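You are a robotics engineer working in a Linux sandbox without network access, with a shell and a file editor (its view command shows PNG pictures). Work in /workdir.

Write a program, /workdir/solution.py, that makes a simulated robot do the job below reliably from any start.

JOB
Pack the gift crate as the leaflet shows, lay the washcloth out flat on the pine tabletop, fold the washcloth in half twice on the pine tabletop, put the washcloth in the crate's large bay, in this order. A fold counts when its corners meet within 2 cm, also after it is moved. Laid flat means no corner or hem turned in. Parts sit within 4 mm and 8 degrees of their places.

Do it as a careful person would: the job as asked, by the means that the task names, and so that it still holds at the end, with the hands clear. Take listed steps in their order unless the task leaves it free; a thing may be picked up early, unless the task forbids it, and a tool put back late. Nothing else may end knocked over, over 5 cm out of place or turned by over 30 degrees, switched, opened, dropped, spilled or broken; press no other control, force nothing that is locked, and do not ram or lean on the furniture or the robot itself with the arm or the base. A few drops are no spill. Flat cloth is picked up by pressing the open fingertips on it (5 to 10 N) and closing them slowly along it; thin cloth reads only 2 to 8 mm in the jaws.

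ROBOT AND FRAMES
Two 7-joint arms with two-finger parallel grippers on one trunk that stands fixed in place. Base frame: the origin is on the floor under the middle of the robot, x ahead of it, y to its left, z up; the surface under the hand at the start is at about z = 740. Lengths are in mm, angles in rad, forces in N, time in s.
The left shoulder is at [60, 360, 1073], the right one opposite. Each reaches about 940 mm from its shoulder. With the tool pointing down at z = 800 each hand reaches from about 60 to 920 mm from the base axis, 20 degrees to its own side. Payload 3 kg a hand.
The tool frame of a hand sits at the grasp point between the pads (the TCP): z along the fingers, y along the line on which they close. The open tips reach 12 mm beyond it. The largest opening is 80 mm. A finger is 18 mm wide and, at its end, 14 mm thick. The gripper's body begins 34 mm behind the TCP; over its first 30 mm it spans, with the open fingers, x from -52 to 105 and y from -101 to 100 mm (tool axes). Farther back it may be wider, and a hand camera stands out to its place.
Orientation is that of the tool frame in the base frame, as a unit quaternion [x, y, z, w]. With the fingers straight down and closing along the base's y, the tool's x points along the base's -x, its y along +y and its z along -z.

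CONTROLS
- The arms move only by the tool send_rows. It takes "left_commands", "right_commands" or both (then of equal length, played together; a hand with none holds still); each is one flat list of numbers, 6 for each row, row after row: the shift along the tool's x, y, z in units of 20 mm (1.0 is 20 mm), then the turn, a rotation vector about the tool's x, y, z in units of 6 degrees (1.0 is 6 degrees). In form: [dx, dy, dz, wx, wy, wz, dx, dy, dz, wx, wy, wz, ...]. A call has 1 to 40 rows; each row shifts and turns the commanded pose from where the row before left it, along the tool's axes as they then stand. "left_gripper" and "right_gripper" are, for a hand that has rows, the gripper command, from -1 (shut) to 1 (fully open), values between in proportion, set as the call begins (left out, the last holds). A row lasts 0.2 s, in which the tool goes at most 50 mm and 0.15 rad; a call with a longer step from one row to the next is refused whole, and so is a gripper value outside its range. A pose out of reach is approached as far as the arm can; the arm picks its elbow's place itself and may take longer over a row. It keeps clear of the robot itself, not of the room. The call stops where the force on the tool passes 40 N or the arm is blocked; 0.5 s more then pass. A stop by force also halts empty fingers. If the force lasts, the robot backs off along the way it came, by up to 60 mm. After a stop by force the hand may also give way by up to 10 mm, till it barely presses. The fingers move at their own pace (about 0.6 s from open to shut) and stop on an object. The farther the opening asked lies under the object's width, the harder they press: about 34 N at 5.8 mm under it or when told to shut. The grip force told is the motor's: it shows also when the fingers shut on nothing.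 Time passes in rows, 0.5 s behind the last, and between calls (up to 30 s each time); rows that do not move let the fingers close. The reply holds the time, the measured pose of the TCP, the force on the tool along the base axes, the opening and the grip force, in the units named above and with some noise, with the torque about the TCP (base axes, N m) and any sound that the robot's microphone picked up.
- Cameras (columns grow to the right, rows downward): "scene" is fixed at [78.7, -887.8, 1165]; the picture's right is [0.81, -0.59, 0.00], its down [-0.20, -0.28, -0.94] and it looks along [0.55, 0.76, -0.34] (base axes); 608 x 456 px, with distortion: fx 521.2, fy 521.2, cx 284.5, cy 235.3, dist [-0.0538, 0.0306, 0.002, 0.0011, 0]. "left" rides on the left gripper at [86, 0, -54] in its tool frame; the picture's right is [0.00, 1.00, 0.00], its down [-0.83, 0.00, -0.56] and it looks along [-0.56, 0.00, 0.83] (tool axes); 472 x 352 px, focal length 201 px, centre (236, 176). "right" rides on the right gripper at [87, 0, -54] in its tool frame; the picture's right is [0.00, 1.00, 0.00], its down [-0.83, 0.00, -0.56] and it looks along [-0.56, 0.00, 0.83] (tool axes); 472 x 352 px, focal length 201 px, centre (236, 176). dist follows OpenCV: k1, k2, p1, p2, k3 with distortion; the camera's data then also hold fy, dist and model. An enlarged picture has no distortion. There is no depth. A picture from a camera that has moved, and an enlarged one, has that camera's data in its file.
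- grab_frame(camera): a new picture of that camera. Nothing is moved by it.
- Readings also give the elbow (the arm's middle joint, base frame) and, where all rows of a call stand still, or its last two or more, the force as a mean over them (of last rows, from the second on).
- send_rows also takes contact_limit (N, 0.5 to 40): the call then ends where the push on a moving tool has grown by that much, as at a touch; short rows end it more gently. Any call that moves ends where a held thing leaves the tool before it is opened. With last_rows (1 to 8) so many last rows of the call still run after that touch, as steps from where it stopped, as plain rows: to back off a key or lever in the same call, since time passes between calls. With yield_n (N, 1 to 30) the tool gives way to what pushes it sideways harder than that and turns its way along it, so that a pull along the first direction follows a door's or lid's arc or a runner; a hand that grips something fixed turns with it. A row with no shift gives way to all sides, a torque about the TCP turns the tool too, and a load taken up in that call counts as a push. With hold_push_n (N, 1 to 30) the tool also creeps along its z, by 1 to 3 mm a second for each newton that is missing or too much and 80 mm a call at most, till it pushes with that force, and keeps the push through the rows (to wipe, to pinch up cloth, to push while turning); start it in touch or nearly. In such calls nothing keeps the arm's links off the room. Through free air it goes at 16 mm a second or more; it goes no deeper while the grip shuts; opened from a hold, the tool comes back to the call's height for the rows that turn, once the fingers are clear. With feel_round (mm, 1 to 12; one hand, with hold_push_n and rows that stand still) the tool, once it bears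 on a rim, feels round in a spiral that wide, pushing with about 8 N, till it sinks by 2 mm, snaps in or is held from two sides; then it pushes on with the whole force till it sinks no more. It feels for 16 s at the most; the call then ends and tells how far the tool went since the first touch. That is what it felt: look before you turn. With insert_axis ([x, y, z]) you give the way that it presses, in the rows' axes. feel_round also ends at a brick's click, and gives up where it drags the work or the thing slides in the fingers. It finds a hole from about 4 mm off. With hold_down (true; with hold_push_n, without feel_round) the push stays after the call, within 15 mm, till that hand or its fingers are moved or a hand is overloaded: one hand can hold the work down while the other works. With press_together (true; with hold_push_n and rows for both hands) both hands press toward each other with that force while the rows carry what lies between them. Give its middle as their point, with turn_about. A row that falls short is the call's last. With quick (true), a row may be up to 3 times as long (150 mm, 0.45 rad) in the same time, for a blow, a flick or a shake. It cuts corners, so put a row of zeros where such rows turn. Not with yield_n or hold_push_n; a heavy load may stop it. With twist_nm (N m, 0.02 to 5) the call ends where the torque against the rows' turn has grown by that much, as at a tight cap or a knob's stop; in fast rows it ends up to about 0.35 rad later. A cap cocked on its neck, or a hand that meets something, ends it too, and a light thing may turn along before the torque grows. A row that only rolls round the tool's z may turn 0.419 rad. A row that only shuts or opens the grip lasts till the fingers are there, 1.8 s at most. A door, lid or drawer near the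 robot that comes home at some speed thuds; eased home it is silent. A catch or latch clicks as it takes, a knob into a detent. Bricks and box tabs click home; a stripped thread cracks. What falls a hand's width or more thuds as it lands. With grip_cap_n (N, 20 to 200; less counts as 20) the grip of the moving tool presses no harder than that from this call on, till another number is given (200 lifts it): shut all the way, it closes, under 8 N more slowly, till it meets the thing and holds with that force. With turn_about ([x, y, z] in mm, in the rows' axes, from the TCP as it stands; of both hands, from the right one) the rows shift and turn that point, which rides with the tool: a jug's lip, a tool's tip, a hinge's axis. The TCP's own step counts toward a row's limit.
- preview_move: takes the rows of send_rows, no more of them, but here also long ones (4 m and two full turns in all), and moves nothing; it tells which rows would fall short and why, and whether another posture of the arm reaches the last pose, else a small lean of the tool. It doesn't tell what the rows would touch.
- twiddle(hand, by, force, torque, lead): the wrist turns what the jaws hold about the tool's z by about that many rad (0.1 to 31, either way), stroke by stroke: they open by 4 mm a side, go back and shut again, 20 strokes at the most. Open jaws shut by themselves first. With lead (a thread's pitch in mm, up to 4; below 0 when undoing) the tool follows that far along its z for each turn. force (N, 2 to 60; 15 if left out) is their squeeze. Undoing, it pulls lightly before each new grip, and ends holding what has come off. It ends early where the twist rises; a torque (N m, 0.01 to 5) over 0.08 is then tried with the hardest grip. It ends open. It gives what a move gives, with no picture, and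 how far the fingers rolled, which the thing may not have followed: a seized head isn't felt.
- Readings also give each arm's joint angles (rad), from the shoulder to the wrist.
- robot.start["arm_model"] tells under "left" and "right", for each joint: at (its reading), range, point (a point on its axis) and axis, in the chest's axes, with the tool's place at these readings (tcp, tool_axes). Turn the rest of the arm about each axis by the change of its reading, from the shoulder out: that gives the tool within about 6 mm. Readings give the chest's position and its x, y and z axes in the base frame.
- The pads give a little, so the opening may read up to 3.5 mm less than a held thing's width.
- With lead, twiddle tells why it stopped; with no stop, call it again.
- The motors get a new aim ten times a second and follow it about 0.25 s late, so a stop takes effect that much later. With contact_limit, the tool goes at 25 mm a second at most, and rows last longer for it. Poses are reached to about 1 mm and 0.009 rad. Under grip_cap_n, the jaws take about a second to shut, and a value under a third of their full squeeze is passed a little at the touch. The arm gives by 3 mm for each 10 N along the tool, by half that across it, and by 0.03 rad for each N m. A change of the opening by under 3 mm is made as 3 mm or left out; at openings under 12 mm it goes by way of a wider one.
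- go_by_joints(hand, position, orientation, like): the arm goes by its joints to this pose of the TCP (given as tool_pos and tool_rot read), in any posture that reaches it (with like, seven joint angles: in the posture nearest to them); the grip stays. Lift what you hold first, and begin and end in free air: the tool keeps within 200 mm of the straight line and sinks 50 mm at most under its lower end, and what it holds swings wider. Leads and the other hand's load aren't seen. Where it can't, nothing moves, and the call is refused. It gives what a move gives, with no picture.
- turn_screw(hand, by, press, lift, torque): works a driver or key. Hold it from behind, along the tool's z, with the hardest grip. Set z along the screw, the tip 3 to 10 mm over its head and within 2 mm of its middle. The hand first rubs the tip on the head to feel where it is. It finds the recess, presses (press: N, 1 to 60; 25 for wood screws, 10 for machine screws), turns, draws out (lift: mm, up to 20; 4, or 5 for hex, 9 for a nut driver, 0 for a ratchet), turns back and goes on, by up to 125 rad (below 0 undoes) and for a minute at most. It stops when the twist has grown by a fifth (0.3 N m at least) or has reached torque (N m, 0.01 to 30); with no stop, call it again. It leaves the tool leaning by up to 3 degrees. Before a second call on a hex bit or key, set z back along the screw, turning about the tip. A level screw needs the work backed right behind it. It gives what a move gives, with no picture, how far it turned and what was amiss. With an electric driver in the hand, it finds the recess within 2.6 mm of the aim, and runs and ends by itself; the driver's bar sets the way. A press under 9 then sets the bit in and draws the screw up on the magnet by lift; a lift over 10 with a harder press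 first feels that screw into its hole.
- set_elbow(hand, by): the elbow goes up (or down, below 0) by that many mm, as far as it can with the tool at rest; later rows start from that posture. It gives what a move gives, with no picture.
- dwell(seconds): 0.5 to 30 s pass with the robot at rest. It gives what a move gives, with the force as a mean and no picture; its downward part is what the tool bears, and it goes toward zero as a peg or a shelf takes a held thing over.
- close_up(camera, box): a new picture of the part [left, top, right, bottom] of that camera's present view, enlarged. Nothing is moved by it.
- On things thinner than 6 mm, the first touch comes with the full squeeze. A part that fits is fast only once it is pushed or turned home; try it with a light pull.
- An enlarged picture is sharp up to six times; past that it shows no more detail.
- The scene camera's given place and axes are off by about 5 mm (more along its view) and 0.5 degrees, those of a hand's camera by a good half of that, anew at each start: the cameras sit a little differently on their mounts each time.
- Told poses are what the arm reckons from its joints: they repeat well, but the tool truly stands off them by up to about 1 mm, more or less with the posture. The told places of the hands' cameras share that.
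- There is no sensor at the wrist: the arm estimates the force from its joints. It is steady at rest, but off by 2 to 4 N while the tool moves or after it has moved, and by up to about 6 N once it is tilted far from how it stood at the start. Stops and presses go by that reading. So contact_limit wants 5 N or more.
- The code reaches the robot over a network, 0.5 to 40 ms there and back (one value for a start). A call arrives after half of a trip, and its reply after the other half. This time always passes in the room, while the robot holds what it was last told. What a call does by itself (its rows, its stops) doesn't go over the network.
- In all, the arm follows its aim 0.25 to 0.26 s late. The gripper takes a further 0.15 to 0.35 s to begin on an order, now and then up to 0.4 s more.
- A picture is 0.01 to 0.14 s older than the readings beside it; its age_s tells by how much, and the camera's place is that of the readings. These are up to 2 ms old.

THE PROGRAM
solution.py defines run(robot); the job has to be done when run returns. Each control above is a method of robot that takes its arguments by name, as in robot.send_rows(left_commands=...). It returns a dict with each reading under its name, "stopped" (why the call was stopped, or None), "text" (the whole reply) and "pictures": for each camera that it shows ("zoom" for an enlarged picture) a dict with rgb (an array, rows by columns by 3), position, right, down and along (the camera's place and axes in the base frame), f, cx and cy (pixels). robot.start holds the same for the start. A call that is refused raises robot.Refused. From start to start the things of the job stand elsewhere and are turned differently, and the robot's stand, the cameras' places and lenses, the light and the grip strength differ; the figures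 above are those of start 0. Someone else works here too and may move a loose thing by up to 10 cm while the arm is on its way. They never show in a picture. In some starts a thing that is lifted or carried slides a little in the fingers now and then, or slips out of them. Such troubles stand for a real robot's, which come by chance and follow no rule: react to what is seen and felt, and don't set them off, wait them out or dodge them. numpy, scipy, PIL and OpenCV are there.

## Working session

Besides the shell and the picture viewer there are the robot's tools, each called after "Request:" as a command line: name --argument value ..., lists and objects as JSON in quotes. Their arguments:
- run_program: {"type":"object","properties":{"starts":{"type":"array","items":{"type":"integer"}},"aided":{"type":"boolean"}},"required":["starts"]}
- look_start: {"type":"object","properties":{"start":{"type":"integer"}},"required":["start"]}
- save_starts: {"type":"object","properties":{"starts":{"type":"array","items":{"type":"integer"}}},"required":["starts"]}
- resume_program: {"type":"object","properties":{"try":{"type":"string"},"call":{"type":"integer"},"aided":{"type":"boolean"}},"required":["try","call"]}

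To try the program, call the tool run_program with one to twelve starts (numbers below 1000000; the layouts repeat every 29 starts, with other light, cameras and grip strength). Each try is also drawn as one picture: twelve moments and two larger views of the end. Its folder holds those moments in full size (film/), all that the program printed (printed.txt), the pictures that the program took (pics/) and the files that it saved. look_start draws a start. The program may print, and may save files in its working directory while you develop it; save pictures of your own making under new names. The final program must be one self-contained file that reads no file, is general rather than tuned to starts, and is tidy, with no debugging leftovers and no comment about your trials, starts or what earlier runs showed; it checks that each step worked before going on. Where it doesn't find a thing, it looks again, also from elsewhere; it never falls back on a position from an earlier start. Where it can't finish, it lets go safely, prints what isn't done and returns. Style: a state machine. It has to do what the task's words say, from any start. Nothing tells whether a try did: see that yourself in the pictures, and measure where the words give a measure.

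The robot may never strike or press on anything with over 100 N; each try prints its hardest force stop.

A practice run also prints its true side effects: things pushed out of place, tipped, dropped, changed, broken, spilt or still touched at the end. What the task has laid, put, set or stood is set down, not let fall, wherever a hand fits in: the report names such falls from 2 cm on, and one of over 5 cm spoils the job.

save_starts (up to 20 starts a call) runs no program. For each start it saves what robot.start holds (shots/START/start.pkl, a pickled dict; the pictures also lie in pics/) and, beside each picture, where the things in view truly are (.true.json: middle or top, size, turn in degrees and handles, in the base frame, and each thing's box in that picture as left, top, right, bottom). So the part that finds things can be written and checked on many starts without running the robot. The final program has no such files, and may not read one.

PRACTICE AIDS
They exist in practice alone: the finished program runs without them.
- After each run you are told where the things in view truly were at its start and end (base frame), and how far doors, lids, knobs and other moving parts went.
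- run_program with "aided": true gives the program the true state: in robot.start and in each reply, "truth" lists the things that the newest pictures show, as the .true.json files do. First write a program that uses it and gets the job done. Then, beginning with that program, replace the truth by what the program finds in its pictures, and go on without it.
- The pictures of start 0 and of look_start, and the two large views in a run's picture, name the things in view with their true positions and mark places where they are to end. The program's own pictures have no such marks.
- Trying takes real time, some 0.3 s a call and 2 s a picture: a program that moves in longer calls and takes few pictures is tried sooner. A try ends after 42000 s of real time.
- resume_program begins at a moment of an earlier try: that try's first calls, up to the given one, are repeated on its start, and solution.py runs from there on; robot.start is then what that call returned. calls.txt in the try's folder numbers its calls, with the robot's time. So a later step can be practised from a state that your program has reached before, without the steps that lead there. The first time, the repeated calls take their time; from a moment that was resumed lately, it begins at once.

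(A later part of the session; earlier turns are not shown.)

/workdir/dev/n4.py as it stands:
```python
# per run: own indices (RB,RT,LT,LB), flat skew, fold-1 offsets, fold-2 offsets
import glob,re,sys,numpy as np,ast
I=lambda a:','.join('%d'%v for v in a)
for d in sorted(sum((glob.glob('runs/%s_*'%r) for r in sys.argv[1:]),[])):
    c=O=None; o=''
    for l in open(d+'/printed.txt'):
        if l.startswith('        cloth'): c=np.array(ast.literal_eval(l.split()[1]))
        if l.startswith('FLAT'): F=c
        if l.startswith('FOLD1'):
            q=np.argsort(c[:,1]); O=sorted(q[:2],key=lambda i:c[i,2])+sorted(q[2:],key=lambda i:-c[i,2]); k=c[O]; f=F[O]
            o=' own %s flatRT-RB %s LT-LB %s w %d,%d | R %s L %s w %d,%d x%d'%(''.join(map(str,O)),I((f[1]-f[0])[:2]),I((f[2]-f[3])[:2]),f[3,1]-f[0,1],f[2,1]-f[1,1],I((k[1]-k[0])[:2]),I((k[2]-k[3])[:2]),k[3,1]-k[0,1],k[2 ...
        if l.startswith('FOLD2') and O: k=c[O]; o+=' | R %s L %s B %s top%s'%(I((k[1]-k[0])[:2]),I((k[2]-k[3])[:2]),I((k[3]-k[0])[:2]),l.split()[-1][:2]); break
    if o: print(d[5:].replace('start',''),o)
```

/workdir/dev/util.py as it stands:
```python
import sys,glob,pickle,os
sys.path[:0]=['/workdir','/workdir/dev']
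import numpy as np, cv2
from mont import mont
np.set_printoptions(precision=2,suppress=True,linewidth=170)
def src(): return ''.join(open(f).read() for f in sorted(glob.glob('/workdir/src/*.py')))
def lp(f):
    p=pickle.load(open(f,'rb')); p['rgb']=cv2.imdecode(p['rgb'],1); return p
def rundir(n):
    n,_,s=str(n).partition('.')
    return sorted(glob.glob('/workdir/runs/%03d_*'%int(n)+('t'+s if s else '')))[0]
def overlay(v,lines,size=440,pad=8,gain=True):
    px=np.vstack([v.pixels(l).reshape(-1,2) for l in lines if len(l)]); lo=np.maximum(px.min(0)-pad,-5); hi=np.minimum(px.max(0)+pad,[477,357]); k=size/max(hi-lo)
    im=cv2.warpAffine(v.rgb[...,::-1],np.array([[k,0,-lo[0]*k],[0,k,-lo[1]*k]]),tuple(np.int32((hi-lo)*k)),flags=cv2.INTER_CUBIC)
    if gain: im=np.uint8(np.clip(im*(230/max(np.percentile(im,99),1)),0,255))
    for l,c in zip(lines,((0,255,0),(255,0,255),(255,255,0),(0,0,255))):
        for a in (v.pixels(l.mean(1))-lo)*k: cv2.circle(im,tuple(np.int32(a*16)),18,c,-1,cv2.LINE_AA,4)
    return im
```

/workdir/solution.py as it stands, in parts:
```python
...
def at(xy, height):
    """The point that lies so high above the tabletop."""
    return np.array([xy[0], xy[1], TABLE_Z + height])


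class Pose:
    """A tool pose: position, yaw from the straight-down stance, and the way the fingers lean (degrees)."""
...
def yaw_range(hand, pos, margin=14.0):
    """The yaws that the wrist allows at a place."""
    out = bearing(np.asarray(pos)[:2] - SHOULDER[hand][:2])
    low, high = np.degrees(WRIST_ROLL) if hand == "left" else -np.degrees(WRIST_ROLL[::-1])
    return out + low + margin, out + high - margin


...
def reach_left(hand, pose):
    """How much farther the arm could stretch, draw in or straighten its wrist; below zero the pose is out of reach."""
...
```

```bash
cd /workdir && cat src/i_job.py
```

```text
# ---------------------------------------------------------------- the state machine

class Job:
    """Each state is a method that returns the next state. Trouble in one leads to its recovery, a few times at most."""
    STEPS = "pack the crate", "lay the washcloth flat", "fold it once", "fold it twice", "put it in the bay"
    MOST_DETOURS = 20       # moves of parts that do not end in a seat

    def __init__(self, robot):
        self.robot, self.arms = robot, Arms(robot)
        self.scene = Scene(self.arms)
        self.packer, self.folder = Packer(self.scene), Folder(self.scene)
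        self.shape = None       # the washcloth as last seen
        self.steps_done = self.detours = 0
        self.troubles = collections.Counter()

    def run(self):
        recovery = {
            self.find_crate: (self.find_crate, 5), self.find_parts: (self.find_crate, 3),
            self.pick: (self.put_back, 14), self.carry: (self.put_back, 12), self.insert: (self.put_back, 10),
            self.set_down: (self.put_back, 10), self.nudge: (self.find_crate, 3),
            self.put_back: (self.find_crate, 5), self.check_crate: (self.find_crate, 3),
            self.spread: (self.free_hands, 16), self.shake_out: (self.free_hands, 6),
        }
        state = self.find_crate
        while state:
            try:
                state = state()
            except (Trouble, self.robot.Refused) as trouble:
                print(f"{state.__name__}: {trouble}")
                self.troubles[state] += 1
                fallback, most = recovery.get(state, (self.free_hands, 4))
                state = fallback if self.troubles[state] <= most else self.give_up
        undone = self.STEPS[self.steps_done:]
        print("Not done: " + ", ".join(undone) if undone else "The job is done.")

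    def find_crate(self):
        scene = self.scene
        views = [scene.find_crate(), self.arms.look("left")]
        if scene.table is None:
            scene.calibrate("right")
            scene.find_bounds(views + scene.survey()[0])
        else:
            scene.view_of("right", scene.crate.insert_hull(), 0, 220)
            if not scene.sight_crate("right", 7.0):
                raise Trouble("the crate does not show clearly")
        if "left" not in scene.calibrated:
            scene.calibrate("left")
            scene.sight_left_edge()
        return self.find_parts

    def find_parts(self):
        if self.troubles[self.insert] > 1:      # a packed part may be in the way
            self.packer.review_seats()
        self.scene.find_parts()
        return self.pick

    def pick(self):
        if not self.packer.plan():
            return self.nudge
        self.packer.pick()
        return self.carry if self.packer.move.final else self.set_down

    def set_down(self):
        self.packer.set_down()
        return self.after_detour(self.find_parts if self.packer.move.part.upright.upset else self.pick)

    def nudge(self):
        self.packer.nudge()
        return self.after_detour(self.find_crate)

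    def after_detour(self, state):
        self.detours += 1
        return state if self.detours <= self.MOST_DETOURS else self.give_up

    def carry(self):
        self.packer.carry()
        return self.insert

    def insert(self):
        self.packer.insert()
        return self.pick if self.packer.next_part() else self.check_crate

    def put_back(self):
        self.packer.put_back()
        return self.find_crate

    def confirm(self, step, worked=True):
        """Count the step as done, and those after it as still to do."""
        self.steps_done = self.STEPS.index(step) + bool(worked)
        if not worked:
            raise Trouble(f"it did not work to {step}")

    def check_crate(self):
        self.packer.review_seats()
        self.confirm("pack the crate", not self.packer.next_part())
        self.scene.park("right")
        return self.spread

    def spread(self):
        self.steps_done = 1
        self.folder.spread(self.shape or self.folder.survey())
        self.shape = self.folder.smooth()
        self.confirm("lay the washcloth flat", self.shape.is_flat())
        return self.fold_once

    def fold_once(self):
        self.folder.fold_once(self.shape)
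        self.shape = self.folder.survey(6.0)
        self.confirm("fold it once", self.shape.is_strip())
        return self.fold_twice

    def fold_twice(self):
        self.folder.fold_twice(self.shape)
        self.shape = self.folder.survey(15.0)
        self.confirm("fold it twice", self.shape.is_packet())
        return self.stow

    def stow(self):
        self.folder.stow(self.shape)
        self.shape = self.folder.view_bay()
        self.confirm("put it in the bay", self.shape.is_packet(8.0) and self.folder.in_bay(self.shape))
        return self.finish

    def free_hands(self):
        """Let go of the washcloth and go on from the shape that it has; after two failures on one shape, begin anew."""
        self.folder.let_go()
        self.shape = self.folder.survey(6.0)
        if self.shape.is_flat():
            self.confirm("lay the washcloth flat")
            return self.fold_once
        if self.shape.line[:, 1].min() < self.folder.crate_side() - 20:
            return self.shake_out
        if self.steps_done == 3 and self.shape.is_strip() and self.troubles[self.fold_twice] % 2:
            return self.fold_twice
        if self.steps_done == 4 and self.shape.is_packet() and self.troubles[self.stow] % 2:
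            return self.stow
        laid_ends = self.folder.laid_ends
        hopeful = self.troubles[self.spread] % 2 and (laid_ends is None or self.shape.shows_whole_hem(laid_ends))
        return self.spread if hopeful or not self.shape.is_crumpled() else self.shake_out

    def shake_out(self):
        self.steps_done = 1
        self.shape = self.folder.shake_out(self.shape)
        self.troubles[self.spread] += self.troubles[self.spread] % 2
        return self.spread

    def give_up(self):
        with contextlib.suppress(Trouble, self.robot.Refused):
            self.folder.let_go() if self.steps_done else self.packer.put_back()
        return self.finish

    def finish(self):
        for hand in HANDS:
            with contextlib.suppress(Trouble, self.robot.Refused):
                self.scene.park(hand)


def run(robot):
    Job(robot).run()
```

```bash
cd /workdir && tail -30 runs/031_start265/printed.txt; ls runs/031_start265; python3 dev/n4.py 030 026; grep -h '^BAY\|^FOLD2' runs/030_*/printed.txt; cat dev/trace.py
```

```text
pick: the green ball is not where it was
The job is done.
calls.txt
film
film.png
pics
printed.txt
solution.py
026_204  own 2103 flatRT-RB -296,-11 LT-LB -295,-13 w 293,291 | R -7,5 L -6,0 w 299,294 x479 | R -7,2 L -5,-6 B -7,-1 top36
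026_240  own 2103 flatRT-RB -295,-5 LT-LB -295,-6 w 291,290 | R -3,4 L -2,0 w 295,291 x503 | R -4,2 L 0,-9 B -7,1 top38
026_241  own 2103 flatRT-RB -295,5 LT-LB -293,4 w 292,291 | R -3,4 L 0,2 w 295,293 x505 | R -2,2 L 0,-18 B -6,8 top32
026_242  own 2103 flatRT-RB -296,19 LT-LB -294,12 w 296,289 | R -3,7 L -2,0 w 298,291 x473 | R -4,4 L -1,-4 B -1,6 top48
026_243  own 2103 flatRT-RB -295,21 LT-LB -293,18 w 293,290 | R -4,10 L -4,2 w 298,290 x475 | R -4,5 L -3,-5 B -3,4 top43
026_244  own 2103 flatRT-RB -294,20 LT-LB -294,14 w 296,290 | R -6,6 L -7,2 w 298,294 x476 | R -6,3 L -5,-7 B -2,1 top38
026_246  own 2103 flatRT-RB -295,3 LT-LB -294,0 w 292,289 | R -4,5 L -3,0 w 297,292 x557 | R -4,5 L -2,-6 B -5,1 top42
026_247  own 2103 flatRT-RB -295,0 LT-LB -295,-11 w 297,286 | R -5,4 L -3,-2 w 297,291 x544 | R -4,2 L 3,-12 B -11,3 top36
026_248  own 2103 flatRT-RB -296,1 LT-LB -294,-3 w 294,290 | R -2,6 L -2,1 w 297,292 x474 | R -2,3 L 4,-17 B -9,10 top29
026_249  own 2103 flatRT-RB -296,15 LT-LB -294,8 w 296,289 | R -5,7 L -1,1 w 297,291 x509 | R -4,5 L 6,-19 B -11,10 top46
030_250  own 2103 flatRT-RB -295,-8 LT-LB -294,-11 w 293,290 | R -7,3 L -5,-2 w 298,293 x495 | R -7,1 L -3,-6 B -8,5 top51
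030_251  own 2103 flatRT-RB -296,-3 LT-LB -294,-5 w 294,292 | R -8,6 L -6,1 w 297,292 x477 | R -8,4 L 0,-14 B -11,11 top32
030_252  own 2103 flatRT-RB -294,10 LT-LB -296,7 w 294,291 | R -3,4 L -2,0 w 297,293 x504 | R -2,3 L 0,-7 B -7,-3 top35
030_253  own 2103 flatRT-RB -295,1 LT-LB -294,-2 w 291,288 | R -5,10 L -2,1 w 298,289 x559 | R -2,5 L -1,-15 B -6,9 top33
030_254  own 2103 flatRT-RB -296,11 LT-LB -294,9 w 292,290 | R -5,6 L -4,-1 w 298,291 x474 | R -4,2 L 4,-14 B -11,2 top34
030_256  own 2103 flatRT-RB -293,0 LT-LB -294,-5 w 294,289 | R -3,5 L -1,1 w 296,292 x503 | R -3,4 L 0,-6 B -6,0 top41
030_257  own 2103 flatRT-RB -295,15 LT-LB -295,3 w 298,286 | R -5,3 L -1,0 w 296,293 x551 | R -5,1 L 3,-15 B -13,8 top33
030_258  own 2103 flatRT-RB -296,17 LT-LB -294,10 w 297,290 | R -2,7 L -1,0 w 298,291 x555 | R -2,4 L 4,-14 B -8,2 top33
030_259  own 2103 flatRT-RB -295,2 LT-LB -295,-2 w 295,291 | R -7,1 L -8,-2 w 299,296 x477 | R -7,-1 L -6,-6 B -6,-1 top36
030_260  own 2103 flatRT-RB -297,-5 LT-LB -294,-8 w 293,290 | R -4,6 L -4,-1 w 298,291 x558 | R -2,3 L -2,-7 B -4,-2 top38
030_261  own 2103 flatRT-RB -293,-7 LT-LB -295,-7 w 291,291 | R -8,0 L -7,-2 w 297,295 x481 | R -8,-1 L -7,-2 B -6,-2 top36
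FOLD2 [[-7,1,6],[-11,-1,11],[-8,5,17]] max 11 top 51.0
BAY [[-1,-1,6],[-2,-10,11],[5,-18,17]] max 19 top 45.0
FOLD2 [[-8,4,6],[-11,-3,11],[-11,11,17]] max 16 top 32.0
BAY [[0,2,6],[-4,2,12],[11,0,18]] max 15 top 39.0
FOLD2 [[-2,3,6],[-7,-10,11],[-7,-3,17]] max 14 top 35.0
BAY [[2,1,6],[-7,0,12],[1,-5,17]] max 9 top 43.0
FOLD2 [[-2,5,7],[-7,-6,13],[-6,9,19]] max 15 top 33.0
BAY [[3,0,7],[-6,-2,12],[10,-4,18]] max 16 top 37.0
FOLD2 [[-4,2,5],[-7,-12,9],[-11,2,17]] max 15 top 34.0
BAY [[2,1,6],[-9,-1,11],[6,-1,17]] max 15 top 36.0
FOLD2 [[-3,4,5],[-6,-6,11],[-6,0,17]] max 10 top 41.0
BAY [[0,1,6],[2,2,12],[8,-1,18]] max 8 top 46.0
FOLD2 [[-5,1,6],[-10,-7,11],[-13,8,19]] max 15 top 33.0
BAY [[-1,0,6],[-8,0,12],[7,0,18]] max 15 top 36.0
FOLD2 [[-2,4,6],[-4,-12,9],[-8,2,18]] max 16 top 33.0
BAY [[3,0,6],[-9,-1,11],[5,-2,18]] max 14 top 36.0
FOLD2 [[-7,-1,5],[-12,-7,11],[-6,-1,17]] max 14 top 36.0
BAY [[-1,4,6],[-6,6,11],[-1,-8,17]] max 15 top 46.0
FOLD2 [[-2,3,6],[-6,-9,11],[-4,-2,17]] max 13 top 38.0
BAY [[2,1,6],[-5,-1,11],[1,-10,17]] max 11 top 46.0
FOLD2 [[-8,-1,6],[-13,-4,12],[-6,-2,17]] max 14 top 36.0
BAY [[2,2,5],[4,0,11],[6,-12,16]] max 15 top 43.0


# ---- development tracing (not part of the final program)
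import pickle as _pk, time as _tm
class Tracer:
    def __init__(s,robot):
        s.r=robot; s.start=robot.start; s.Refused=robot.Refused; s.n=0; s.seen=set(); s.truth={}; s.t0=_tm.time(); s.read=robot.start; s._tr(robot.start)
    def _tr(s,r):
        s.last=r.get('truth') or []
        for t in s.last: s.truth[t['name']]=t
    def __getattr__(s,name):
        def f(**kw):
            try: r=getattr(s.r,name)(**kw)
            except s.r.Refused as e:
                print('   REFUSED',name,e); raise
            s.n+=1; s._tr(r)
            if name in('grab_frame','close_up'):
                p=dict(list(r['pictures'].values())[0]); p['cam']=kw['camera']; p['truth']=r.get('truth'); p['read']={k:v for k,v in s.read.items() if k not in('pictures','truth','text','arm_model')}
                p['rgb']=cv2.imencode('.png',p['rgb'])[1]
                _pk.dump(p,open('c%03d.pkl'%s.n,'wb')); print('  #%d %s %s'%(s.n,name,kw))
            elif 'time' in r:
                s.read=r
                o='  #%d t%.1f'%(s.n,r['time'])
                for h in HANDS:
                    if h+'_commands' in kw or kw.get('hand')==h:
                        a=Arms(s); a.now=r; p=a.pose(h)
                        o+=' %s[%d] %s y%.1f l%s F%s g%.1f'%(h[0].upper(),len(kw.get(h+'_commands',[]))//6,r[h+'_tool_pos'],p.yaw,np.round(p.lean,1).tolist(),np.round(a.force(h),1).tolist(),r[h+'_finger_gap'])
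                o+=' '+' '.join('%s=%s'%(k,v) for k,v in kw.items() if 'comm' not in k and 'gripper' not in k)
                if r['stopped']: o+=' STOP '+str(r['stopped'])
                ex=[l for l in r['text'].split('\n') if not l.startswith(('time','left_','right_','chest','left joints','right joints'))]
                if ex: o+=' TXT '+' | '.join(ex)
                print(o.replace(', ',','))
                for t in r.get('truth') or []:
                    if 'foot_top_z' in t:
                        k=(t['name'],tuple(t['centre']),t['yaw'],t['tilt'])
                        if k not in s.seen and s.n>3: print('        ~',t['name'],np.int32(t['centre']).tolist(),'y%d t%d'%(t['yaw'],t['tilt']))
                        s.seen.add(k)
                    if t['name']=='washcloth' and t['own_corners']!=s.__dict__.get('lc'):
                        s.lc=t['own_corners']; print('        cloth',str(np.int32(t['own_corners']).tolist()).replace(', ',','),t.get('lies_open'),t['top_z'],{k:v for k,v in t.items() if k not in('own_corners','corners','name','box','centre','top_z','lies_open')} or '')
            return r
        return f

def _pad():
    print(' '*2100)
def _start_no():
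    import os,re
    m=re.search(r'start(\d+)',os.getcwd())
    return int(m.group(1))
```

```bash
cd /workdir && cat dev/cl.py; python3 dev/cl.py 030 253,254,257,259 FLAT,FOLD1,FOLD1s 1.0; python3 -c "
from PIL import Image; print(Image.open('tmp/a.png').size)"
```

```text
import sys,re; sys.path.insert(0,'dev')
from util import *
# cl.py RUN starts tags [scale]: pictures before each cloth tag
ims=[];lab=[]; tags=sys.argv[3].split(',')
for s in sys.argv[2].split(','):
    d=rundir(sys.argv[1]+'.'+s); L=open(d+'/printed.txt').read()
    for tag in tags:
        cam='scene' if tag.endswith('s') else 'left'; i=L.find('\n'+tag.rstrip('s')+' ')
        if i<0: ims.append(np.zeros((352,472,3),'u1')); lab.append(s); continue
        n=int(re.findall(r"#(\d+) close_up \{'camera': '%s"%cam,L[:i])[-1]); p=lp(d+'/c%03d.pkl'%n)
        ims.append(cv2.resize(np.uint8(np.clip(p['rgb'][...,::-1]*(240/np.percentile(p['rgb'],99.5)),0,255)),(472,352))); lab.append(f'{s}:{n} {tag}')
cv2.imwrite('tmp/a.png',mont(ims,len(tags) if len(tags)>2 else 6,float(sys.argv[4]) if len(sys.argv)>4 else .7,lab))
(1416, 1408)
```

View /workdir/tmp/a.png

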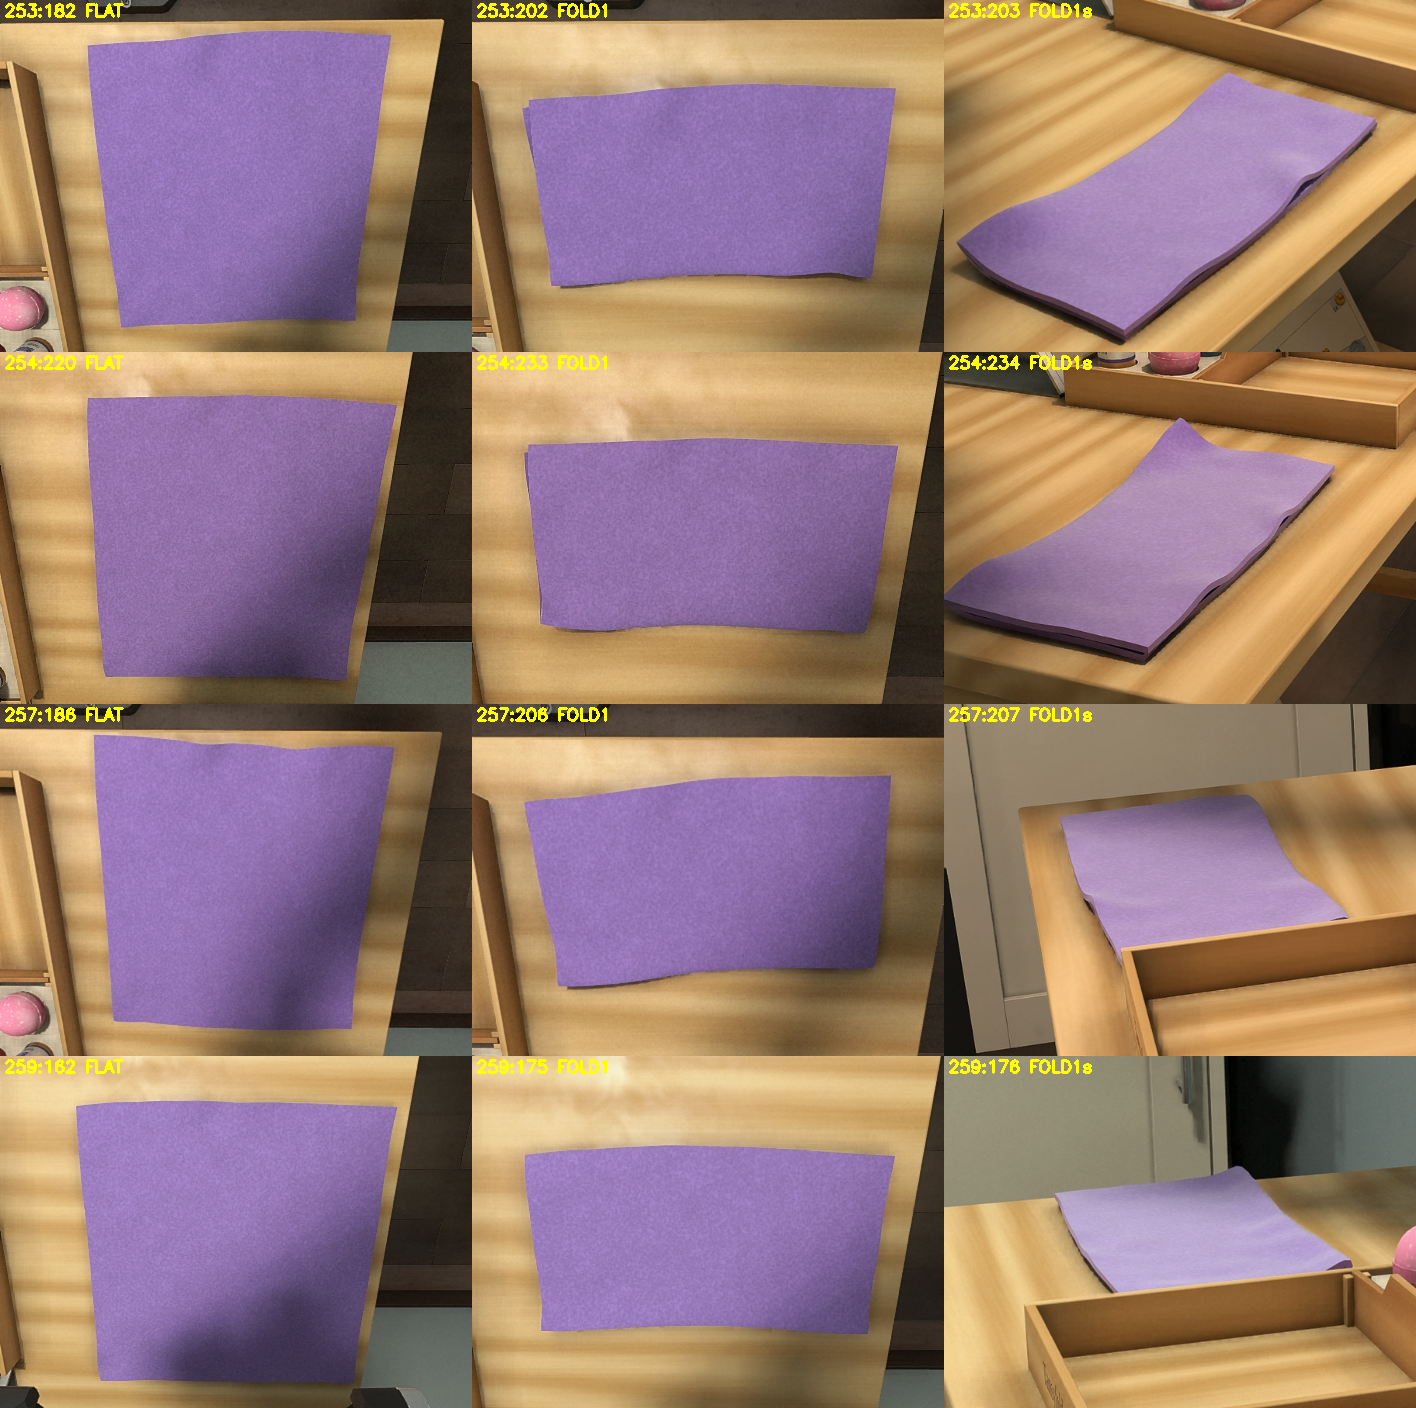

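```bash
cd /workdir; cat src/g_shape.py; sed -n 1,330p src/a_base.py
```

```text
# ---------------------------------------------------------------- seeing the washcloth

SIDE = 297.0        # of the washcloth


def fit_line(points):
    """A point on the line through the points, its direction from the first to the last, and their scatter."""
    middle = points.mean(0)
    _, spread, axes = np.linalg.svd(points - middle, full_matrices=False)
    return middle, axes[0] * np.sign(axes[0] @ (points[-1] - points[0]) or 1.0), spread[1] / np.sqrt(len(points))


def crossing(a, b):
    return a[0] + a[1] * np.linalg.lstsq(np.column_stack([a[1], -b[1]]), b[0] - a[0], rcond=None)[0][0]


class Corner:
    """A tip of the outline. `flaw` is small for a corner of the cloth that lies free, large for the end of a crease."""

    def __init__(self, shape, index, arm=34):
        before, after = (fit_line(shape.line.take(index + side * np.arange(5, arm), 0, mode="wrap"))
                         for side in (-1, 1))
        self.angle = (bearing(before[1]) - bearing(after[1])) % 360
        self.inward = bearing(after[1]) + self.angle / 2
        blunt = np.linalg.norm(shape.line - crossing(before, after), axis=1).min()
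        self.tip = crossing(before, after) if blunt < 5 else shape.line[index]
        fan = self.tip + np.arange(14, 40, 2.0)[:, None, None] * heading(self.inward + np.linspace(-25, 25, 9)).T
        uneven = shape.grid.read(shape.shade, fan).std()
        self.flaw = abs(self.angle - 90) / 15 + (before[2] + after[2]) / 0.8 + blunt / 2 + uneven / 0.03


class Shape:
    """The washcloth's outline on the table, counter-clockwise in steps of a millimetre."""
    CREASE_END = 156.0      # the bluntest angle that a crease makes with a hem

    def __init__(self, view, white, grid, height=3.0):
        points = grid.level(height)
        purple = view.sample(points, colours(view, white)["purple"]) * view.shows(points)
        labels, count = ndimage.label(ndimage.gaussian_filter(purple, 1.0) > 0.5)
        sizes = np.bincount(labels.ravel())[1:] * grid.step ** 2
        if not count or sizes.max() < 0.05 * SIDE ** 2:
            raise Trouble("the washcloth is not to be seen")
        mask = ndimage.binary_fill_holes(labels == 1 + np.argmax(sizes))
        self.grid, self.shade = grid, view.sample(points, tones(view, 1.5)[..., 0])
        self.area, self.middle = mask.sum() * grid.step ** 2, grid.xy[mask].mean(0)
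        line = grid.to_table(cv2.findContours(np.uint8(mask), cv2.RETR_EXTERNAL, cv2.CHAIN_APPROX_NONE)[0][0][:, 0])
        line = ndimage.gaussian_filter1d(line, 1.5, axis=0, mode="wrap")
        run = np.r_[0.0, np.cumsum(np.linalg.norm(np.diff(line, axis=0), axis=1))]
        self.line = np.column_stack([np.interp(np.arange(run[-1]), run, column) for column in line.T])

    def corners(self, bluntest=140.0):
        """The tips of the outline, in its order."""
        bulge = np.roll(self.line, -14, 0) - self.line, np.roll(self.line, 14, 0) - self.line
        ways = [np.degrees(np.arctan2(arm[:, 1], arm[:, 0])) for arm in bulge]
        angle = (ways[1] - ways[0]) % 360
        tips = (angle < bluntest) & (angle == ndimage.minimum_filter1d(angle, 51, mode="wrap"))
        return [Corner(self, index) for index in np.flatnonzero(tips)]

    def quad(self):
        """The four corners of straight sides laid along the outline: near right, far right, far left, near left."""
        box = cv2.boxPoints(cv2.minAreaRect(np.float32(self.line))).astype(float)
        box = box[np.argsort([bearing(corner - box.mean(0)) for corner in box])]
        sides = []
        for a, b in zip(box, np.roll(box, -1, 0)):
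            marks = np.linspace(a, b, 50)[6:-6]
            sides.append(fit_line(self.line[np.linalg.norm(self.line - marks[:, None], axis=2).argmin(1)]))
        return np.array([crossing(sides[k - 1], sides[k]) for k in range(4)])

    def misses(self, points):
        """How far the points lie from the outline."""
        return np.linalg.norm(self.line - np.asarray(points)[:, None], axis=2).min(1)

    def corner_near(self, xy, fussiness=0.0):
        """The nearest tip, where each unit of its flaw counts as so many millimetres."""
        return min(self.corners(), key=lambda corner: np.linalg.norm(corner.tip - xy) + fussiness * corner.flaw,
                   default=None)

    def tips(self):
        """The corners of the quad, each moved onto the outline's own tip if there is one close by."""
        found = [(xy, self.corner_near(xy)) for xy in self.quad()]
        return np.array([corner.tip if corner and np.linalg.norm(corner.tip - xy) < 16 else xy for xy, corner in found])

    def sides(self):
        """The lengths of the right, far, left and near side."""
        return np.linalg.norm(np.roll(self.quad(), -1, 0) - self.quad(), axis=1)

    def is_crumpled(self):
        return self.area < 0.6 * SIDE ** 2

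    def is_open(self):
        """Whether all four corners are out, though there may still be a ridge."""
        return self.area > 0.85 * SIDE ** 2 and self.misses(self.quad()).max() < 17

    def is_oblong(self, depth, width, least, most, blunt=13.0):
        """Whether it has four corners, and sides that differ from these by no less and no more than told."""
        over = self.sides() - (depth, width, depth, width)
        return (self.misses(self.quad()).max() < blunt and least < over.min() and over.max() < most
                and abs(self.area - depth * width) < 0.035 * SIDE ** 2)

    def is_flat(self):
        return self.is_oblong(SIDE, SIDE, -11, 15)

    def is_strip(self):
        return self.is_oblong(SIDE / 2, SIDE, -26, 13, 19)      # the crease's ends may curl up

    def is_packet(self, play=0.0):
        return self.is_oblong(SIDE / 2, SIDE / 2, -20 - play, 17 + play, 15 + play)

    def best_pair(self, cost, bluntest=140.0):
        """The two tips for the right hand and the left that cost least. Little cloth should lie beyond their line."""
        def total(pair):
            right, left = pair
            span, facing = np.linalg.norm(left.tip - right.tip), bearing(left.tip - right.tip) - 90
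            beyond = np.max((self.line - right.tip) @ heading(facing))
            flaws = min(right.flaw, 7.0) + min(left.flaw, 7.0)
            return cost(right, left, span) + flaws + beyond / 20 + abs(wrap(facing)) / 60

        pairs = list(itertools.permutations(self.corners(bluntest), 2))
        if not pairs:
            raise Trouble("no two corners of the washcloth show")
        return min(pairs, key=total)

    def slack_hem(self):
        """The likeliest ends of one hem in a heap, best with the right hand's end the outermost on that side."""
        return self.best_pair(lambda right, left, span: min(right.tip[1] - self.line[:, 1].min(), 60.0) / 10
                              + 20 * (not 130 < span < SIDE + 20))

    def taut_hem(self, failed):
        """Two tips about a hem's length apart, other than the `failed` ones. Even a crease's end brings more out."""
        def cost(right, left, span):
            again = bool(failed) and all(np.linalg.norm(corner.tip - xy) < 75
                                         for corner, xy in zip((right, left), failed))
            return max((SIDE - span) / 6, (span - SIDE) / 12) + 8 * again + 20 * (span > SIDE + 50)

        return self.best_pair(cost, self.CREASE_END)

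    def pair_near(self, places):
        """The two tips that lie about at these places, and about as far apart."""
        def cost(right, left, span):
            return (np.linalg.norm([right.tip, left.tip] - places, axis=1).sum() / 25
                    + abs(span - np.linalg.norm(places[1] - places[0])) / 12)

        return self.best_pair(cost, self.CREASE_END)

    def shows_whole_hem(self, failed):
        right, left = self.taut_hem(failed)
        return abs(np.linalg.norm(left.tip - right.tip) - SIDE) < 30 and self.area > 0.42 * SIDE ** 2
import collections
import contextlib
import functools
import itertools

import cv2
import numpy as np
from scipy import ndimage
from scipy.optimize import least_squares
from scipy.spatial.transform import Rotation

HANDS = ("left", "right")
SHOULDER = {"left": np.array([60.0, 360.0, 1073.0]), "right": np.array([60.0, -360.0, 1073.0])}
TABLE_Z = 740.0
TIP = 12.0                      # fingertips beyond the TCP
CAMERA = np.array([86.0, 0.0, -54.0])   # in the tool frame
UPPER_ARM, FOREARM = 326.6, 392.8
FOREARM_CRANK = 0.212           # between the forearm's axis and the line from elbow to wrist
WRIST_BEND = 12.0               # a straighter wrist may flip over
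WRIST_REACH = 706.0             # shoulder to wrist, a little short of the straight arm
WRIST_ROOM = 280.0              # the least that the wrist stays ahead of the shoulder
WRIST_ROLL = (-3.648, 2.077)    # range of the last joint
ELBOW_ROLL = 0.45               # of the third joint, with the elbow up and a little out
DOWN = np.diag([-1.0, 1.0, -1.0])
UP = np.array([0.0, 0.0, 1.0])


class Trouble(Exception):
    """A step did not work; the state machine decides whether to try it again."""


# ---------------------------------------------------------------- geometry

def other(hand):
    return HANDS[hand == "left"]


def unit(v):
    return np.asarray(v, float) / max(np.linalg.norm(v), 1e-9)


def wrap(angle, period=360.0):
    return (angle + period / 2) % period - period / 2


def bearing(v):
    return float(np.degrees(np.arctan2(v[1], v[0])))


def heading(angle):
    return np.array([np.cos(np.radians(angle)), np.sin(np.radians(angle))])


def about_z(angle):
    return Rotation.from_euler("z", angle, degrees=True).as_matrix()


def at(xy, height):
    """The point that lies so high above the tabletop."""
    return np.array([xy[0], xy[1], TABLE_Z + height])


class Pose:
    """A tool pose: position, yaw from the straight-down stance, and the way the fingers lean (degrees)."""

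    def __init__(self, pos, yaw=0.0, lean=(0.0, 0.0)):
        self.pos, self.yaw, self.lean = np.array(pos, float), float(yaw), np.array(lean, float)

    @classmethod
    def from_matrix(cls, pos, rot, yaw_near):
        lean = unit(rot[:2, 2]) * np.degrees(np.arccos(np.clip(-rot[2, 2], -1, 1)))
        turn = cls(pos, 0, lean).tilt.T @ rot @ DOWN
        return cls(pos, yaw_near + wrap(bearing(turn[:, 0]) - yaw_near), lean)

    @property
    def tilt(self):
        return Rotation.from_rotvec(np.radians([self.lean[1], -self.lean[0], 0])).as_matrix()

    @property
    def rot(self):
        return self.tilt @ about_z(self.yaw) @ DOWN

    def shifted(self, by):
        return Pose(self.pos + np.pad(np.asarray(by, float), (0, 3 - len(by))), self.yaw, self.lean)

    def raised_to(self, height):
        return Pose(at(self.pos, height), self.yaw, self.lean)

    def toward(self, other, share):
        return Pose(self.pos + (other.pos - self.pos) * share, self.yaw + (other.yaw - self.yaw) * share,
                    self.lean + (other.lean - self.lean) * share)

    def place(self, points):
        """Points of the tool frame in the base frame."""
        return np.asarray(points, float) @ self.rot.T + self.pos


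def yaw_range(hand, pos, margin=14.0):
    """The yaws that the wrist allows at a place."""
    out = bearing(np.asarray(pos)[:2] - SHOULDER[hand][:2])
    low, high = np.degrees(WRIST_ROLL) if hand == "left" else -np.degrees(WRIST_ROLL[::-1])
    return out + low + margin, out + high - margin


def allowed_yaws(hand, pos, yaw, period=360.0, margin=14.0):
    low, high = yaw_range(hand, pos, margin)
    return list(np.arange(low + (yaw - low) % period, high, period))


def wrist_bend(wrist, along):
    """How far (degrees) the tool is bent down or aside from the forearm, with the elbow up."""
    far, out = np.linalg.norm(wrist), unit(wrist[:2])
    elbow = np.arccos(np.clip((FOREARM ** 2 + far ** 2 - UPPER_ARM ** 2) / (2 * FOREARM * far), -1, 1))
    forearm = np.arccos(-wrist[2] / far) - elbow - FOREARM_CRANK
    aside = np.arcsin(abs(along[1] * out[0] - along[0] * out[1]))
    return np.degrees(forearm - np.arctan2(along[:2] @ out, -along[2]) + 0.6 * aside)


def reach_left(hand, pose):
    """How much farther the arm could stretch, draw in or straighten its wrist; below zero the pose is out of reach."""
    along = pose.rot[:, 2]
    flange = pose.pos - 207.0 * along - SHOULDER[hand]
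    wrist = flange - 88.0 * unit(flange - along * (flange @ along))
    return min(WRIST_REACH - np.linalg.norm(wrist), flange[0] - WRIST_ROOM,
               3.0 * (wrist_bend(wrist, along) - WRIST_BEND))


def leaned_to_reach(hand, pose, most=50.0):
    """The pose with the fingers leaned away from the shoulder just as far as the reach needs."""
    out = unit((pose.pos - SHOULDER[hand])[:2])
    leaned = (Pose(pose.pos, pose.yaw, pose.lean + out * angle) for angle in np.arange(0.0, most + 1, 2.0))
    return max(leaned, key=lambda p: min(reach_left(hand, p), 0.0))


def viewing_pose(hand, target, yaw, distance, pitch=0.0):
    """A pose in reach from which the hand's camera has the target in the clear part of its picture."""
    out = unit((target - SHOULDER[hand])[:2])
    sight = CAMERA + distance * unit([-0.33, 0.0, 0.95])
    poses = (Pose(target, yaw, heading(yaw) * pitch + out * angle) for angle in sorted(range(-30, 50, 2), key=abs))
    return max((pose.shifted(-pose.rot @ sight) for pose in poses), key=lambda pose: min(reach_left(hand, pose), 15.0))


class View:
    """A picture with its camera."""

    def __init__(self, picture, mount=None):
        self.rgb = picture["rgb"]
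        self.f, self.centre = picture["f"], np.array([picture["cx"], picture["cy"]]) - 0.5
        self.told_pos = np.array(picture["position"], float)
        axes = np.column_stack([picture[k] for k in ("right", "down", "along")])
        self.told_axes = Rotation.from_matrix(axes).as_matrix()
        self.correct(np.zeros(6) if mount is None else mount)

    def correct(self, mount):
        """Apply the camera's error on its mount: a shift and a turn in its own axes."""
        self.pos = self.told_pos + self.told_axes @ mount[:3]
        self.axes = self.told_axes @ Rotation.from_rotvec(mount[3:]).as_matrix()

    def pixels(self, points):
        seen = (np.asarray(points, float) - self.pos) @ self.axes
        return seen[..., :2] / np.maximum(seen[..., 2:], 1e-3) * self.f + self.centre

    def shows(self, points, margin=0.0):
        px = self.pixels(points)
        return np.all((px >= margin) & (px <= np.array(self.rgb.shape[1::-1]) - 1 - margin), -1)

    def behind_fingers(self, points):
        """Whether the points lie in the part of the picture that the hand itself takes up."""
        seen = (np.asarray(points, float) - self.pos) @ self.axes
        return seen[..., 1] > 0.2 * seen[..., 2]

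    @staticmethod
    def read(image, pixels):
        px = np.clip(pixels, -1e4, 1e4).astype(np.float32)
        return cv2.remap(image, px[..., 0], px[..., 1], cv2.INTER_LINEAR, borderMode=cv2.BORDER_REPLICATE)

    def sample(self, points, image=None):
        return self.read(self.rgb if image is None else image, self.pixels(points))


class Grid:
    """A raster over the table: rows run along x, columns along y."""

    def __init__(self, low, high, step=1.0):
        self.low, self.step = np.array(low, float), step
        self.xy = np.stack(np.meshgrid(*(np.arange(a, b, step) for a, b in zip(low, high)), indexing="ij"), -1)

    def level(self, height):
        return np.concatenate([self.xy, np.full_like(self.xy[..., :1], TABLE_Z + height)], -1)

    def to_table(self, cells):
        """OpenCV's (column, row) as (x, y)."""
        return np.asarray(cells, float)[..., ::-1] * self.step + self.low

    def read(self, image, xy):
        cells = np.moveaxis((np.asarray(xy, float) - self.low) / self.step, -1, 0)
        return ndimage.map_coordinates(image.astype(np.float32), cells.reshape(2, -1), order=1).reshape(cells.shape[1:])


# ---------------------------------------------------------------- the robot

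class Arms:
    """The robot's controls in terms of poses in the base frame."""

    def __init__(self, robot):
        self.robot, self.now = robot, robot.start
        self.mount = {hand: np.zeros(6) for hand in HANDS}
        self.aim = {hand: self.pose(hand) for hand in HANDS}    # where the next rows begin
        self.readings = dict.fromkeys(HANDS, 1)                 # how many readings that rests on

    def pose(self, hand):
        pos = np.array(self.now[hand + "_tool_pos"])
        roll = np.degrees(self.now[hand + "_joint angles"][6])
        near = bearing(pos - SHOULDER[hand]) + (roll if hand == "left" else -roll)
        return Pose.from_matrix(pos, Rotation.from_quat(self.now[hand + "_tool_rot"]).as_matrix(), near)

    def gap(self, hand):
        return self.now[hand + "_finger_gap"]

    def force(self, hand):
        return np.array(self.now.get(hand + "_mean force", self.now[hand + "_wrist_force"]))

    def height(self, hand):
        return self.pose(hand).pos[2] - TABLE_Z

    def send(self, poses, gap=None, **options):
        """Play one row for each pose, with one hand or both; returns why the call was stopped, if it was."""
        for hand, own in poses.items():
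            options[hand + "_commands"] = self.rows([self.aim[hand]] + own)
            opening = gap.get(hand) if isinstance(gap, dict) else gap
            if opening is not None:
                options[hand + "_gripper"] = float(np.clip(opening / 40.0 - 1, -1, 1))
        self.now = self.robot.send_rows(**options)
        stopped = self.now["stopped"] or ("out of reach" if "out of reach" in self.now["text"] else None)
        for hand, own in poses.items():
            self.track(hand, None if stopped or "hold_push_n" in options else own[-1])
        return stopped

    def track(self, hand, goal):
        """Each move ends a little off its aim, so the aim is averaged over the readings since the last stop."""
        read = self.pose(hand)
        if goal is None or np.linalg.norm(goal.pos - read.pos) + abs(goal.yaw - read.yaw) > 2.5:
            self.aim[hand], self.readings[hand] = read, 0
        elif goal is not self.aim[hand]:
            self.readings[hand] = min(self.readings[hand] + 1, 5)
            self.aim[hand] = goal.toward(read, 1 / self.readings[hand])

    def wait(self, hands, rows=1, **options):
        return self.send({hand: [self.aim[hand]] * rows for hand in ([hands] if hands in HANDS else hands)}, **options)

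    def shut(self, hands, gap, force, **options):
        """Close the jaws; a stop by force halts the fingers halfway, so they are then told again."""
        if self.wait(hands, gap=gap, grip_cap_n=force, **options):
            self.wait(hands, gap=gap)

    def move(self, paths, step=46.0, rest=0, **options):
        """Lead the hands in step through their waypoints; `step` is mm a row, for all legs or for each."""
        paths = {hand: [path] if isinstance(path, Pose) else list(path) for hand, path in paths.items()}
        legs = max(map(len, paths.values()))
        paths = {hand: [self.aim[hand]] + path + path[-1:] * (legs - len(path)) for hand, path in paths.items()}
        poses = {hand: [] for hand in paths}
        for leg, length in enumerate(np.broadcast_to(step, legs)):
            ends = [path[leg:leg + 2] for path in paths.values()]
            count = int(np.ceil(max(max(np.linalg.norm(b.pos - a.pos) / length, 0.1,
                                        (abs(b.yaw - a.yaw) + np.linalg.norm(b.lean - a.lean)) / 8.4)
                                    for a, b in ends)))
            for hand, (a, b) in zip(paths, ends):
                poses[hand] += [a.toward(b, (k + 1) / count) for k in range(count)]
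        poses = {hand: own + own[-1:] * rest for hand, own in poses.items()}
        for first in range(0, max(map(len, poses.values())), 40):
            stopped = self.send({hand: own[first:first + 40] for hand, own in poses.items()}, **options)
            if stopped:
                return stopped
        return None

    def relax(self, hand):
        """Bring an elbow that has wandered aside back up; the tool has to be in free air."""
        joints, pose = np.array(self.now[hand + "_joint angles"]), self.pose(hand)
        if abs(joints[2] - ELBOW_ROLL) > 0.5:
            joints[[0, 2, 4]] = joints[0] + joints[2] - ELBOW_ROLL, ELBOW_ROLL, 0.0
            with contextlib.suppress(self.robot.Refused):
                self.now = self.robot.go_by_joints(hand=hand, position=pose.pos.tolist(), like=joints.tolist(),
                                                   orientation=list(self.now[hand + "_tool_rot"]))
                self.track(hand, None)

    @staticmethod
    def rows(poses):
        rows = []
        for a, b in itertools.pairwise(poses):
            shift = a.rot.T @ (b.pos - a.pos)
            turn = Rotation.from_matrix(a.rot.T @ b.rot).as_rotvec()
            shift *= min(1.0, 49.5 / max(np.linalg.norm(shift), 1e-9))
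            turn *= min(1.0, 0.149 / max(np.linalg.norm(turn), 1e-9))
            rows += np.round(np.r_[shift / 20.0, np.degrees(turn) / 6.0], 6).tolist()
        return rows

    def look(self, hand, points=None, margin=6.0):
        """A picture from a hand's camera, enlarged to the given points if there are any."""
        if points is None:
            return View(self.robot.grab_frame(camera=hand)["pictures"][hand], self.mount[hand])
        whole = self.camera_at(hand, self.pose(hand))
        size = np.array(whole.rgb.shape[1::-1])
        px = whole.pixels(points)
        low = np.clip(px.min(0) - margin, 0, size - 24)
        high = np.clip(px.max(0) + margin, low + 24, size)
        reply = self.robot.close_up(camera=hand, box=[int(v) for v in np.r_[low, high]])
        return View(reply["pictures"]["zoom"], self.mount[hand])

    def camera_at(self, hand, pose):
        """Where a hand's camera would be, with the tool at this pose."""
        start = self.robot.start
        view = View(start["pictures"][hand])
        turn = pose.rot @ Rotation.from_quat(start[hand + "_tool_rot"]).as_matrix().T
        view.told_pos = pose.pos + turn @ (view.told_pos - start[hand + "_tool_pos"])
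        view.told_axes = turn @ view.told_axes
        view.correct(self.mount[hand])
        return view
```

```bash
cd /workdir && grep -h '^BOUNDS' runs/0{20,21,26,30}_*/printed.txt | awk '{print $2,$3,$4,$5}' | tr -d '[' | sort -n | awk 'NR%2' | tr '\n' ';'; echo; python3 - <<'E'
import solution as S, numpy as np
for left in (365,465,565):
    print(left,[ (x,round(S.reach_left('left',S.Pose(S.at((x,left+17),4),0,(0,-90)))),round(S.reach_left('left',S.Pose(S.at((x,left+51),4),0,(0,-90))))) for x in (470,530,580,610,640)])
for left in (365,565):
  for near in (303,503):
    print(near,left,np.round(S.yaw_range('left',(max(near+160,560),left-170))))
E
cat dev/ed.py; sed -n 1,60p dev/dry.py
```

```text
 291.9 -491.3 372.2; 296. -489.8 369.2; 342.6 -491.1 370.8; 343.7 -440.3 420.8; 345.8 -440.7 421.; 346.1 -440. 419.9; 391.2 -340. 521.1; 393.7 -341.2 521.5; 395. -392.2 469.9; 395.3 -390.9 469.7; 395.4 -441.4 420.1; 397.1 -440.6 419.5; 441.8 -442.9 419.5; 443.1 -390.1 472.1; 443.4 -391.5 471.1; 443.6 -391.6 470.; 443.7 -489. 370.7; 443.9 -390.4 469.; 444.3 -439.9 422.8; 472.4 -291.1 569.6; 493.2 -390.4 470.8; 494.4 -290.2 570.6; 494.9 -292.3 570.; 495.9 -441.2 421.2;
365 [(470, 130, 130), (530, 169, 154), (580, 131, 117), (610, 108, 94), (640, 84, 70)]
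465 [(470, 130, 130), (530, 119, 100), (580, 84, 66), (610, 63, 45), (640, 40, 23)]
565 [(470, 93, 69), (530, 58, 35), (580, 26, 4), (610, 6, -15), (640, -14, -35)]
303 365 [-213.   87.]
503 365 [-210.   90.]
303 565 [-191.  109.]
503 565 [-192.  108.]
def edit(name,*pairs):
    import glob
    f=glob.glob(f'/workdir/src/{name}_*.py')[0] if len(name)==1 else name; s=open(f).read()
    for p in pairs:
        if len(p)==2:
            assert s.count(p[0])==1,(name,s.count(p[0]),p[0][:70]); s=s.replace(*p)
        else:
            assert s.count(p[0])==1,(name,s.count(p[0]),p[0][:70]); a=s.index(p[0]); b=s.index(p[1],a+1) if p[1] else len(s); s=s[:a]+p[2]+s[b:]
    open(f,'w').write(s)
# dry run with a kinematic stand-in and mocked perception
import sys; sys.path.insert(0,'dev')
from util import *
from tr import truth
import time
exec(src())
NAME={'divider':'crate divider','soap':'guest soap','lip balm':'lip balm','bottle':'bubble bath bottle'}
class R:
    class Refused(Exception): pass
    def __init__(s,n): s.start=pickle.load(open(f'shots/{n}/start.pkl','rb')); s.now=dict(s.start); s.poly=None; s.t=0; s.low=set()
    def send_rows(s,**k):
        n=dict(s.now)
        for h in HANDS:
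            if h+'_commands' in k:
                q=J.arms.pose(h); p=q.pos; r=Rotation.from_matrix(q.rot); rows=np.reshape(k[h+'_commands'],(-1,6))
                for row in rows:
                    p=p+r.apply(row[:3]*20); r=r*Rotation.from_rotvec(np.radians(row[3:]*6)); q=Pose.from_matrix(p,r.as_matrix(),q.yaw)
                if reach_left(h,q)<-8: s.low.add('%s%s l%s %d'%(h[0],np.int32(p),np.int32(q.lean),reach_left(h,q)))
                n[h+'_tool_pos']=p.tolist(); n[h+'_tool_rot']=r.as_quat().tolist(); n[h+'_joint angles']=[0,0,.45,0,0,0]+[np.radians(q.yaw-bearing(p-SHOULDER[h]))*(1 if h=='left' else -1)]
                g=k.get(h+'_gripper')
                if g is not None: n[h+'_finger_gap']=(g+1)*40 if 'grip_cap_n' not in k else (J.packer.move.width if J.packer.next_part() else 10)
        s.t+=len(rows)*.2+.5; n['stopped']=None; n['text']=''; s.now=n; return n
    def grab_frame(s,camera,box=None):
        v=J.arms.camera_at(camera,J.arms.pose(camera)); im=np.full((352,472,3),(200,160,100),np.uint8); c=v.centre+.5; f=v.f
        if box: z=min(472/(box[2]-box[0]),352/(box[3]-box[1])); f*=z; c=(c-np.add(box[:2],box[2:])/2)*z+[236,176]
        p=dict(rgb=im,f=f,cx=c[0],cy=c[1],position=v.told_pos,**dict(zip(('right','down','along'),v.told_axes.T)))
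        if s.poly is not None: cv2.fillPoly(im,[np.int32(np.clip(View(p).pixels([at(q,3) for q in s.poly]),-1e4,1e4)*16)],(130,100,170),cv2.LINE_AA,4)
        return {'pictures':{camera:p,'zoom':p}}
    close_up=grab_frame
def after(cls,name,fn):
    f=getattr(cls,name)
    def g(s,*a,**k): r=f(s,*a,**k); fn(s,*a,**k); return r
    setattr(cls,name,g)
def setp(c,h): rb.poly=rectangle(c,h,0)[:,:2]
midp=lambda s:(s.arms.pose('left').pos+s.arms.pose('right').pos)[:2]/2
f0=Folder.release
def rel(s,*a):
    flat=J.steps_done<2; setp(midp(s)-[125 if flat else 65,0],(148 if flat else 74,148)); f0(s,*a)
Folder.release=rel
def sl(s,a,b,yaw=0,turn=0,gap=80,height=0,**k):
    if gap<10 and len(rb.poly)>4: rb.poly[0]=np.array(b)+26*heading(-115); rb.poly=rb.poly[[0,3,4]]
    else: rb.poly=(rb.poly-a)@about_z(turn)[:2,:2].T+b
after(Cloth,'slide',sl)
after(Folder,'fold_twice',lambda s,*a:setp(rb.poly.mean(0)-[0,74],(74,74)))
after(Folder,'stow',lambda s,*a:setp(c-[64.5,0],(74,74)))
Crate.find=lambda s,*a:np.r_[c,0,0]; Crate.measure=lambda s,*a:(np.r_[c,0,0],1); Crate.calibrate=lambda s,*a:(np.r_[c,0,0],np.zeros(6),1)
Part.find=lambda s,*a,**k:(1.2,SP[s.name]); Part.measure=lambda s,v,spot,*a:(spot,1); Part.shows_at=lambda *a:1; Divider.end_offset=lambda *a:np.zeros(2)
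_l=Packer.lower; Packer.lower=lambda s,p:_l(s,p.shifted(UP*6))
def fb(s,v): s.table=Table(c[0]-208,c[1]-365,c[1]+495); s.leaflet=Leaflet(c[0]+180,c[1]+85)
Scene.find_bounds=fb; after(Scene,'calibrate',lambda s,h:s.white.__setitem__(h,np.zeros(3)))
_e=Scene.sight_left_edge
def se(s): _e(s); fb(s,0)
Scene.sight_left_edge=se
for n in map(int,sys.argv[1:]):
    T=truth(n); g=lambda n:[t for t in T if t['name']==n]; c=np.array(g("crate's large bay")[0]['top'][:2])+[64.5,0]; balls=g('gift ball'); SP={}
    for p in leaflet_parts():
        t=g(NAME[p.name])[0] if p.name in NAME else balls.pop(); SP[p.name]=np.r_[t['centre'][:2],t['yaw'],t['foot_top_z'][0]-740]
    rb=R(n); o=np.array(g('washcloth')[0]['own_corners'])[:,:2]; rb.poly=np.array([o[2],o[2]+[55,55],o[3]-[15,70],o[3],o[0]-[60,-20],o[1]])
    J=Job(rb); t0=time.process_time(); print(n,c+[92,65],end=' '); J.run(); print('   t%.0f cpu%.0f'%(rb.t,time.process_time()-t0),' | '.join(rb.low))
```

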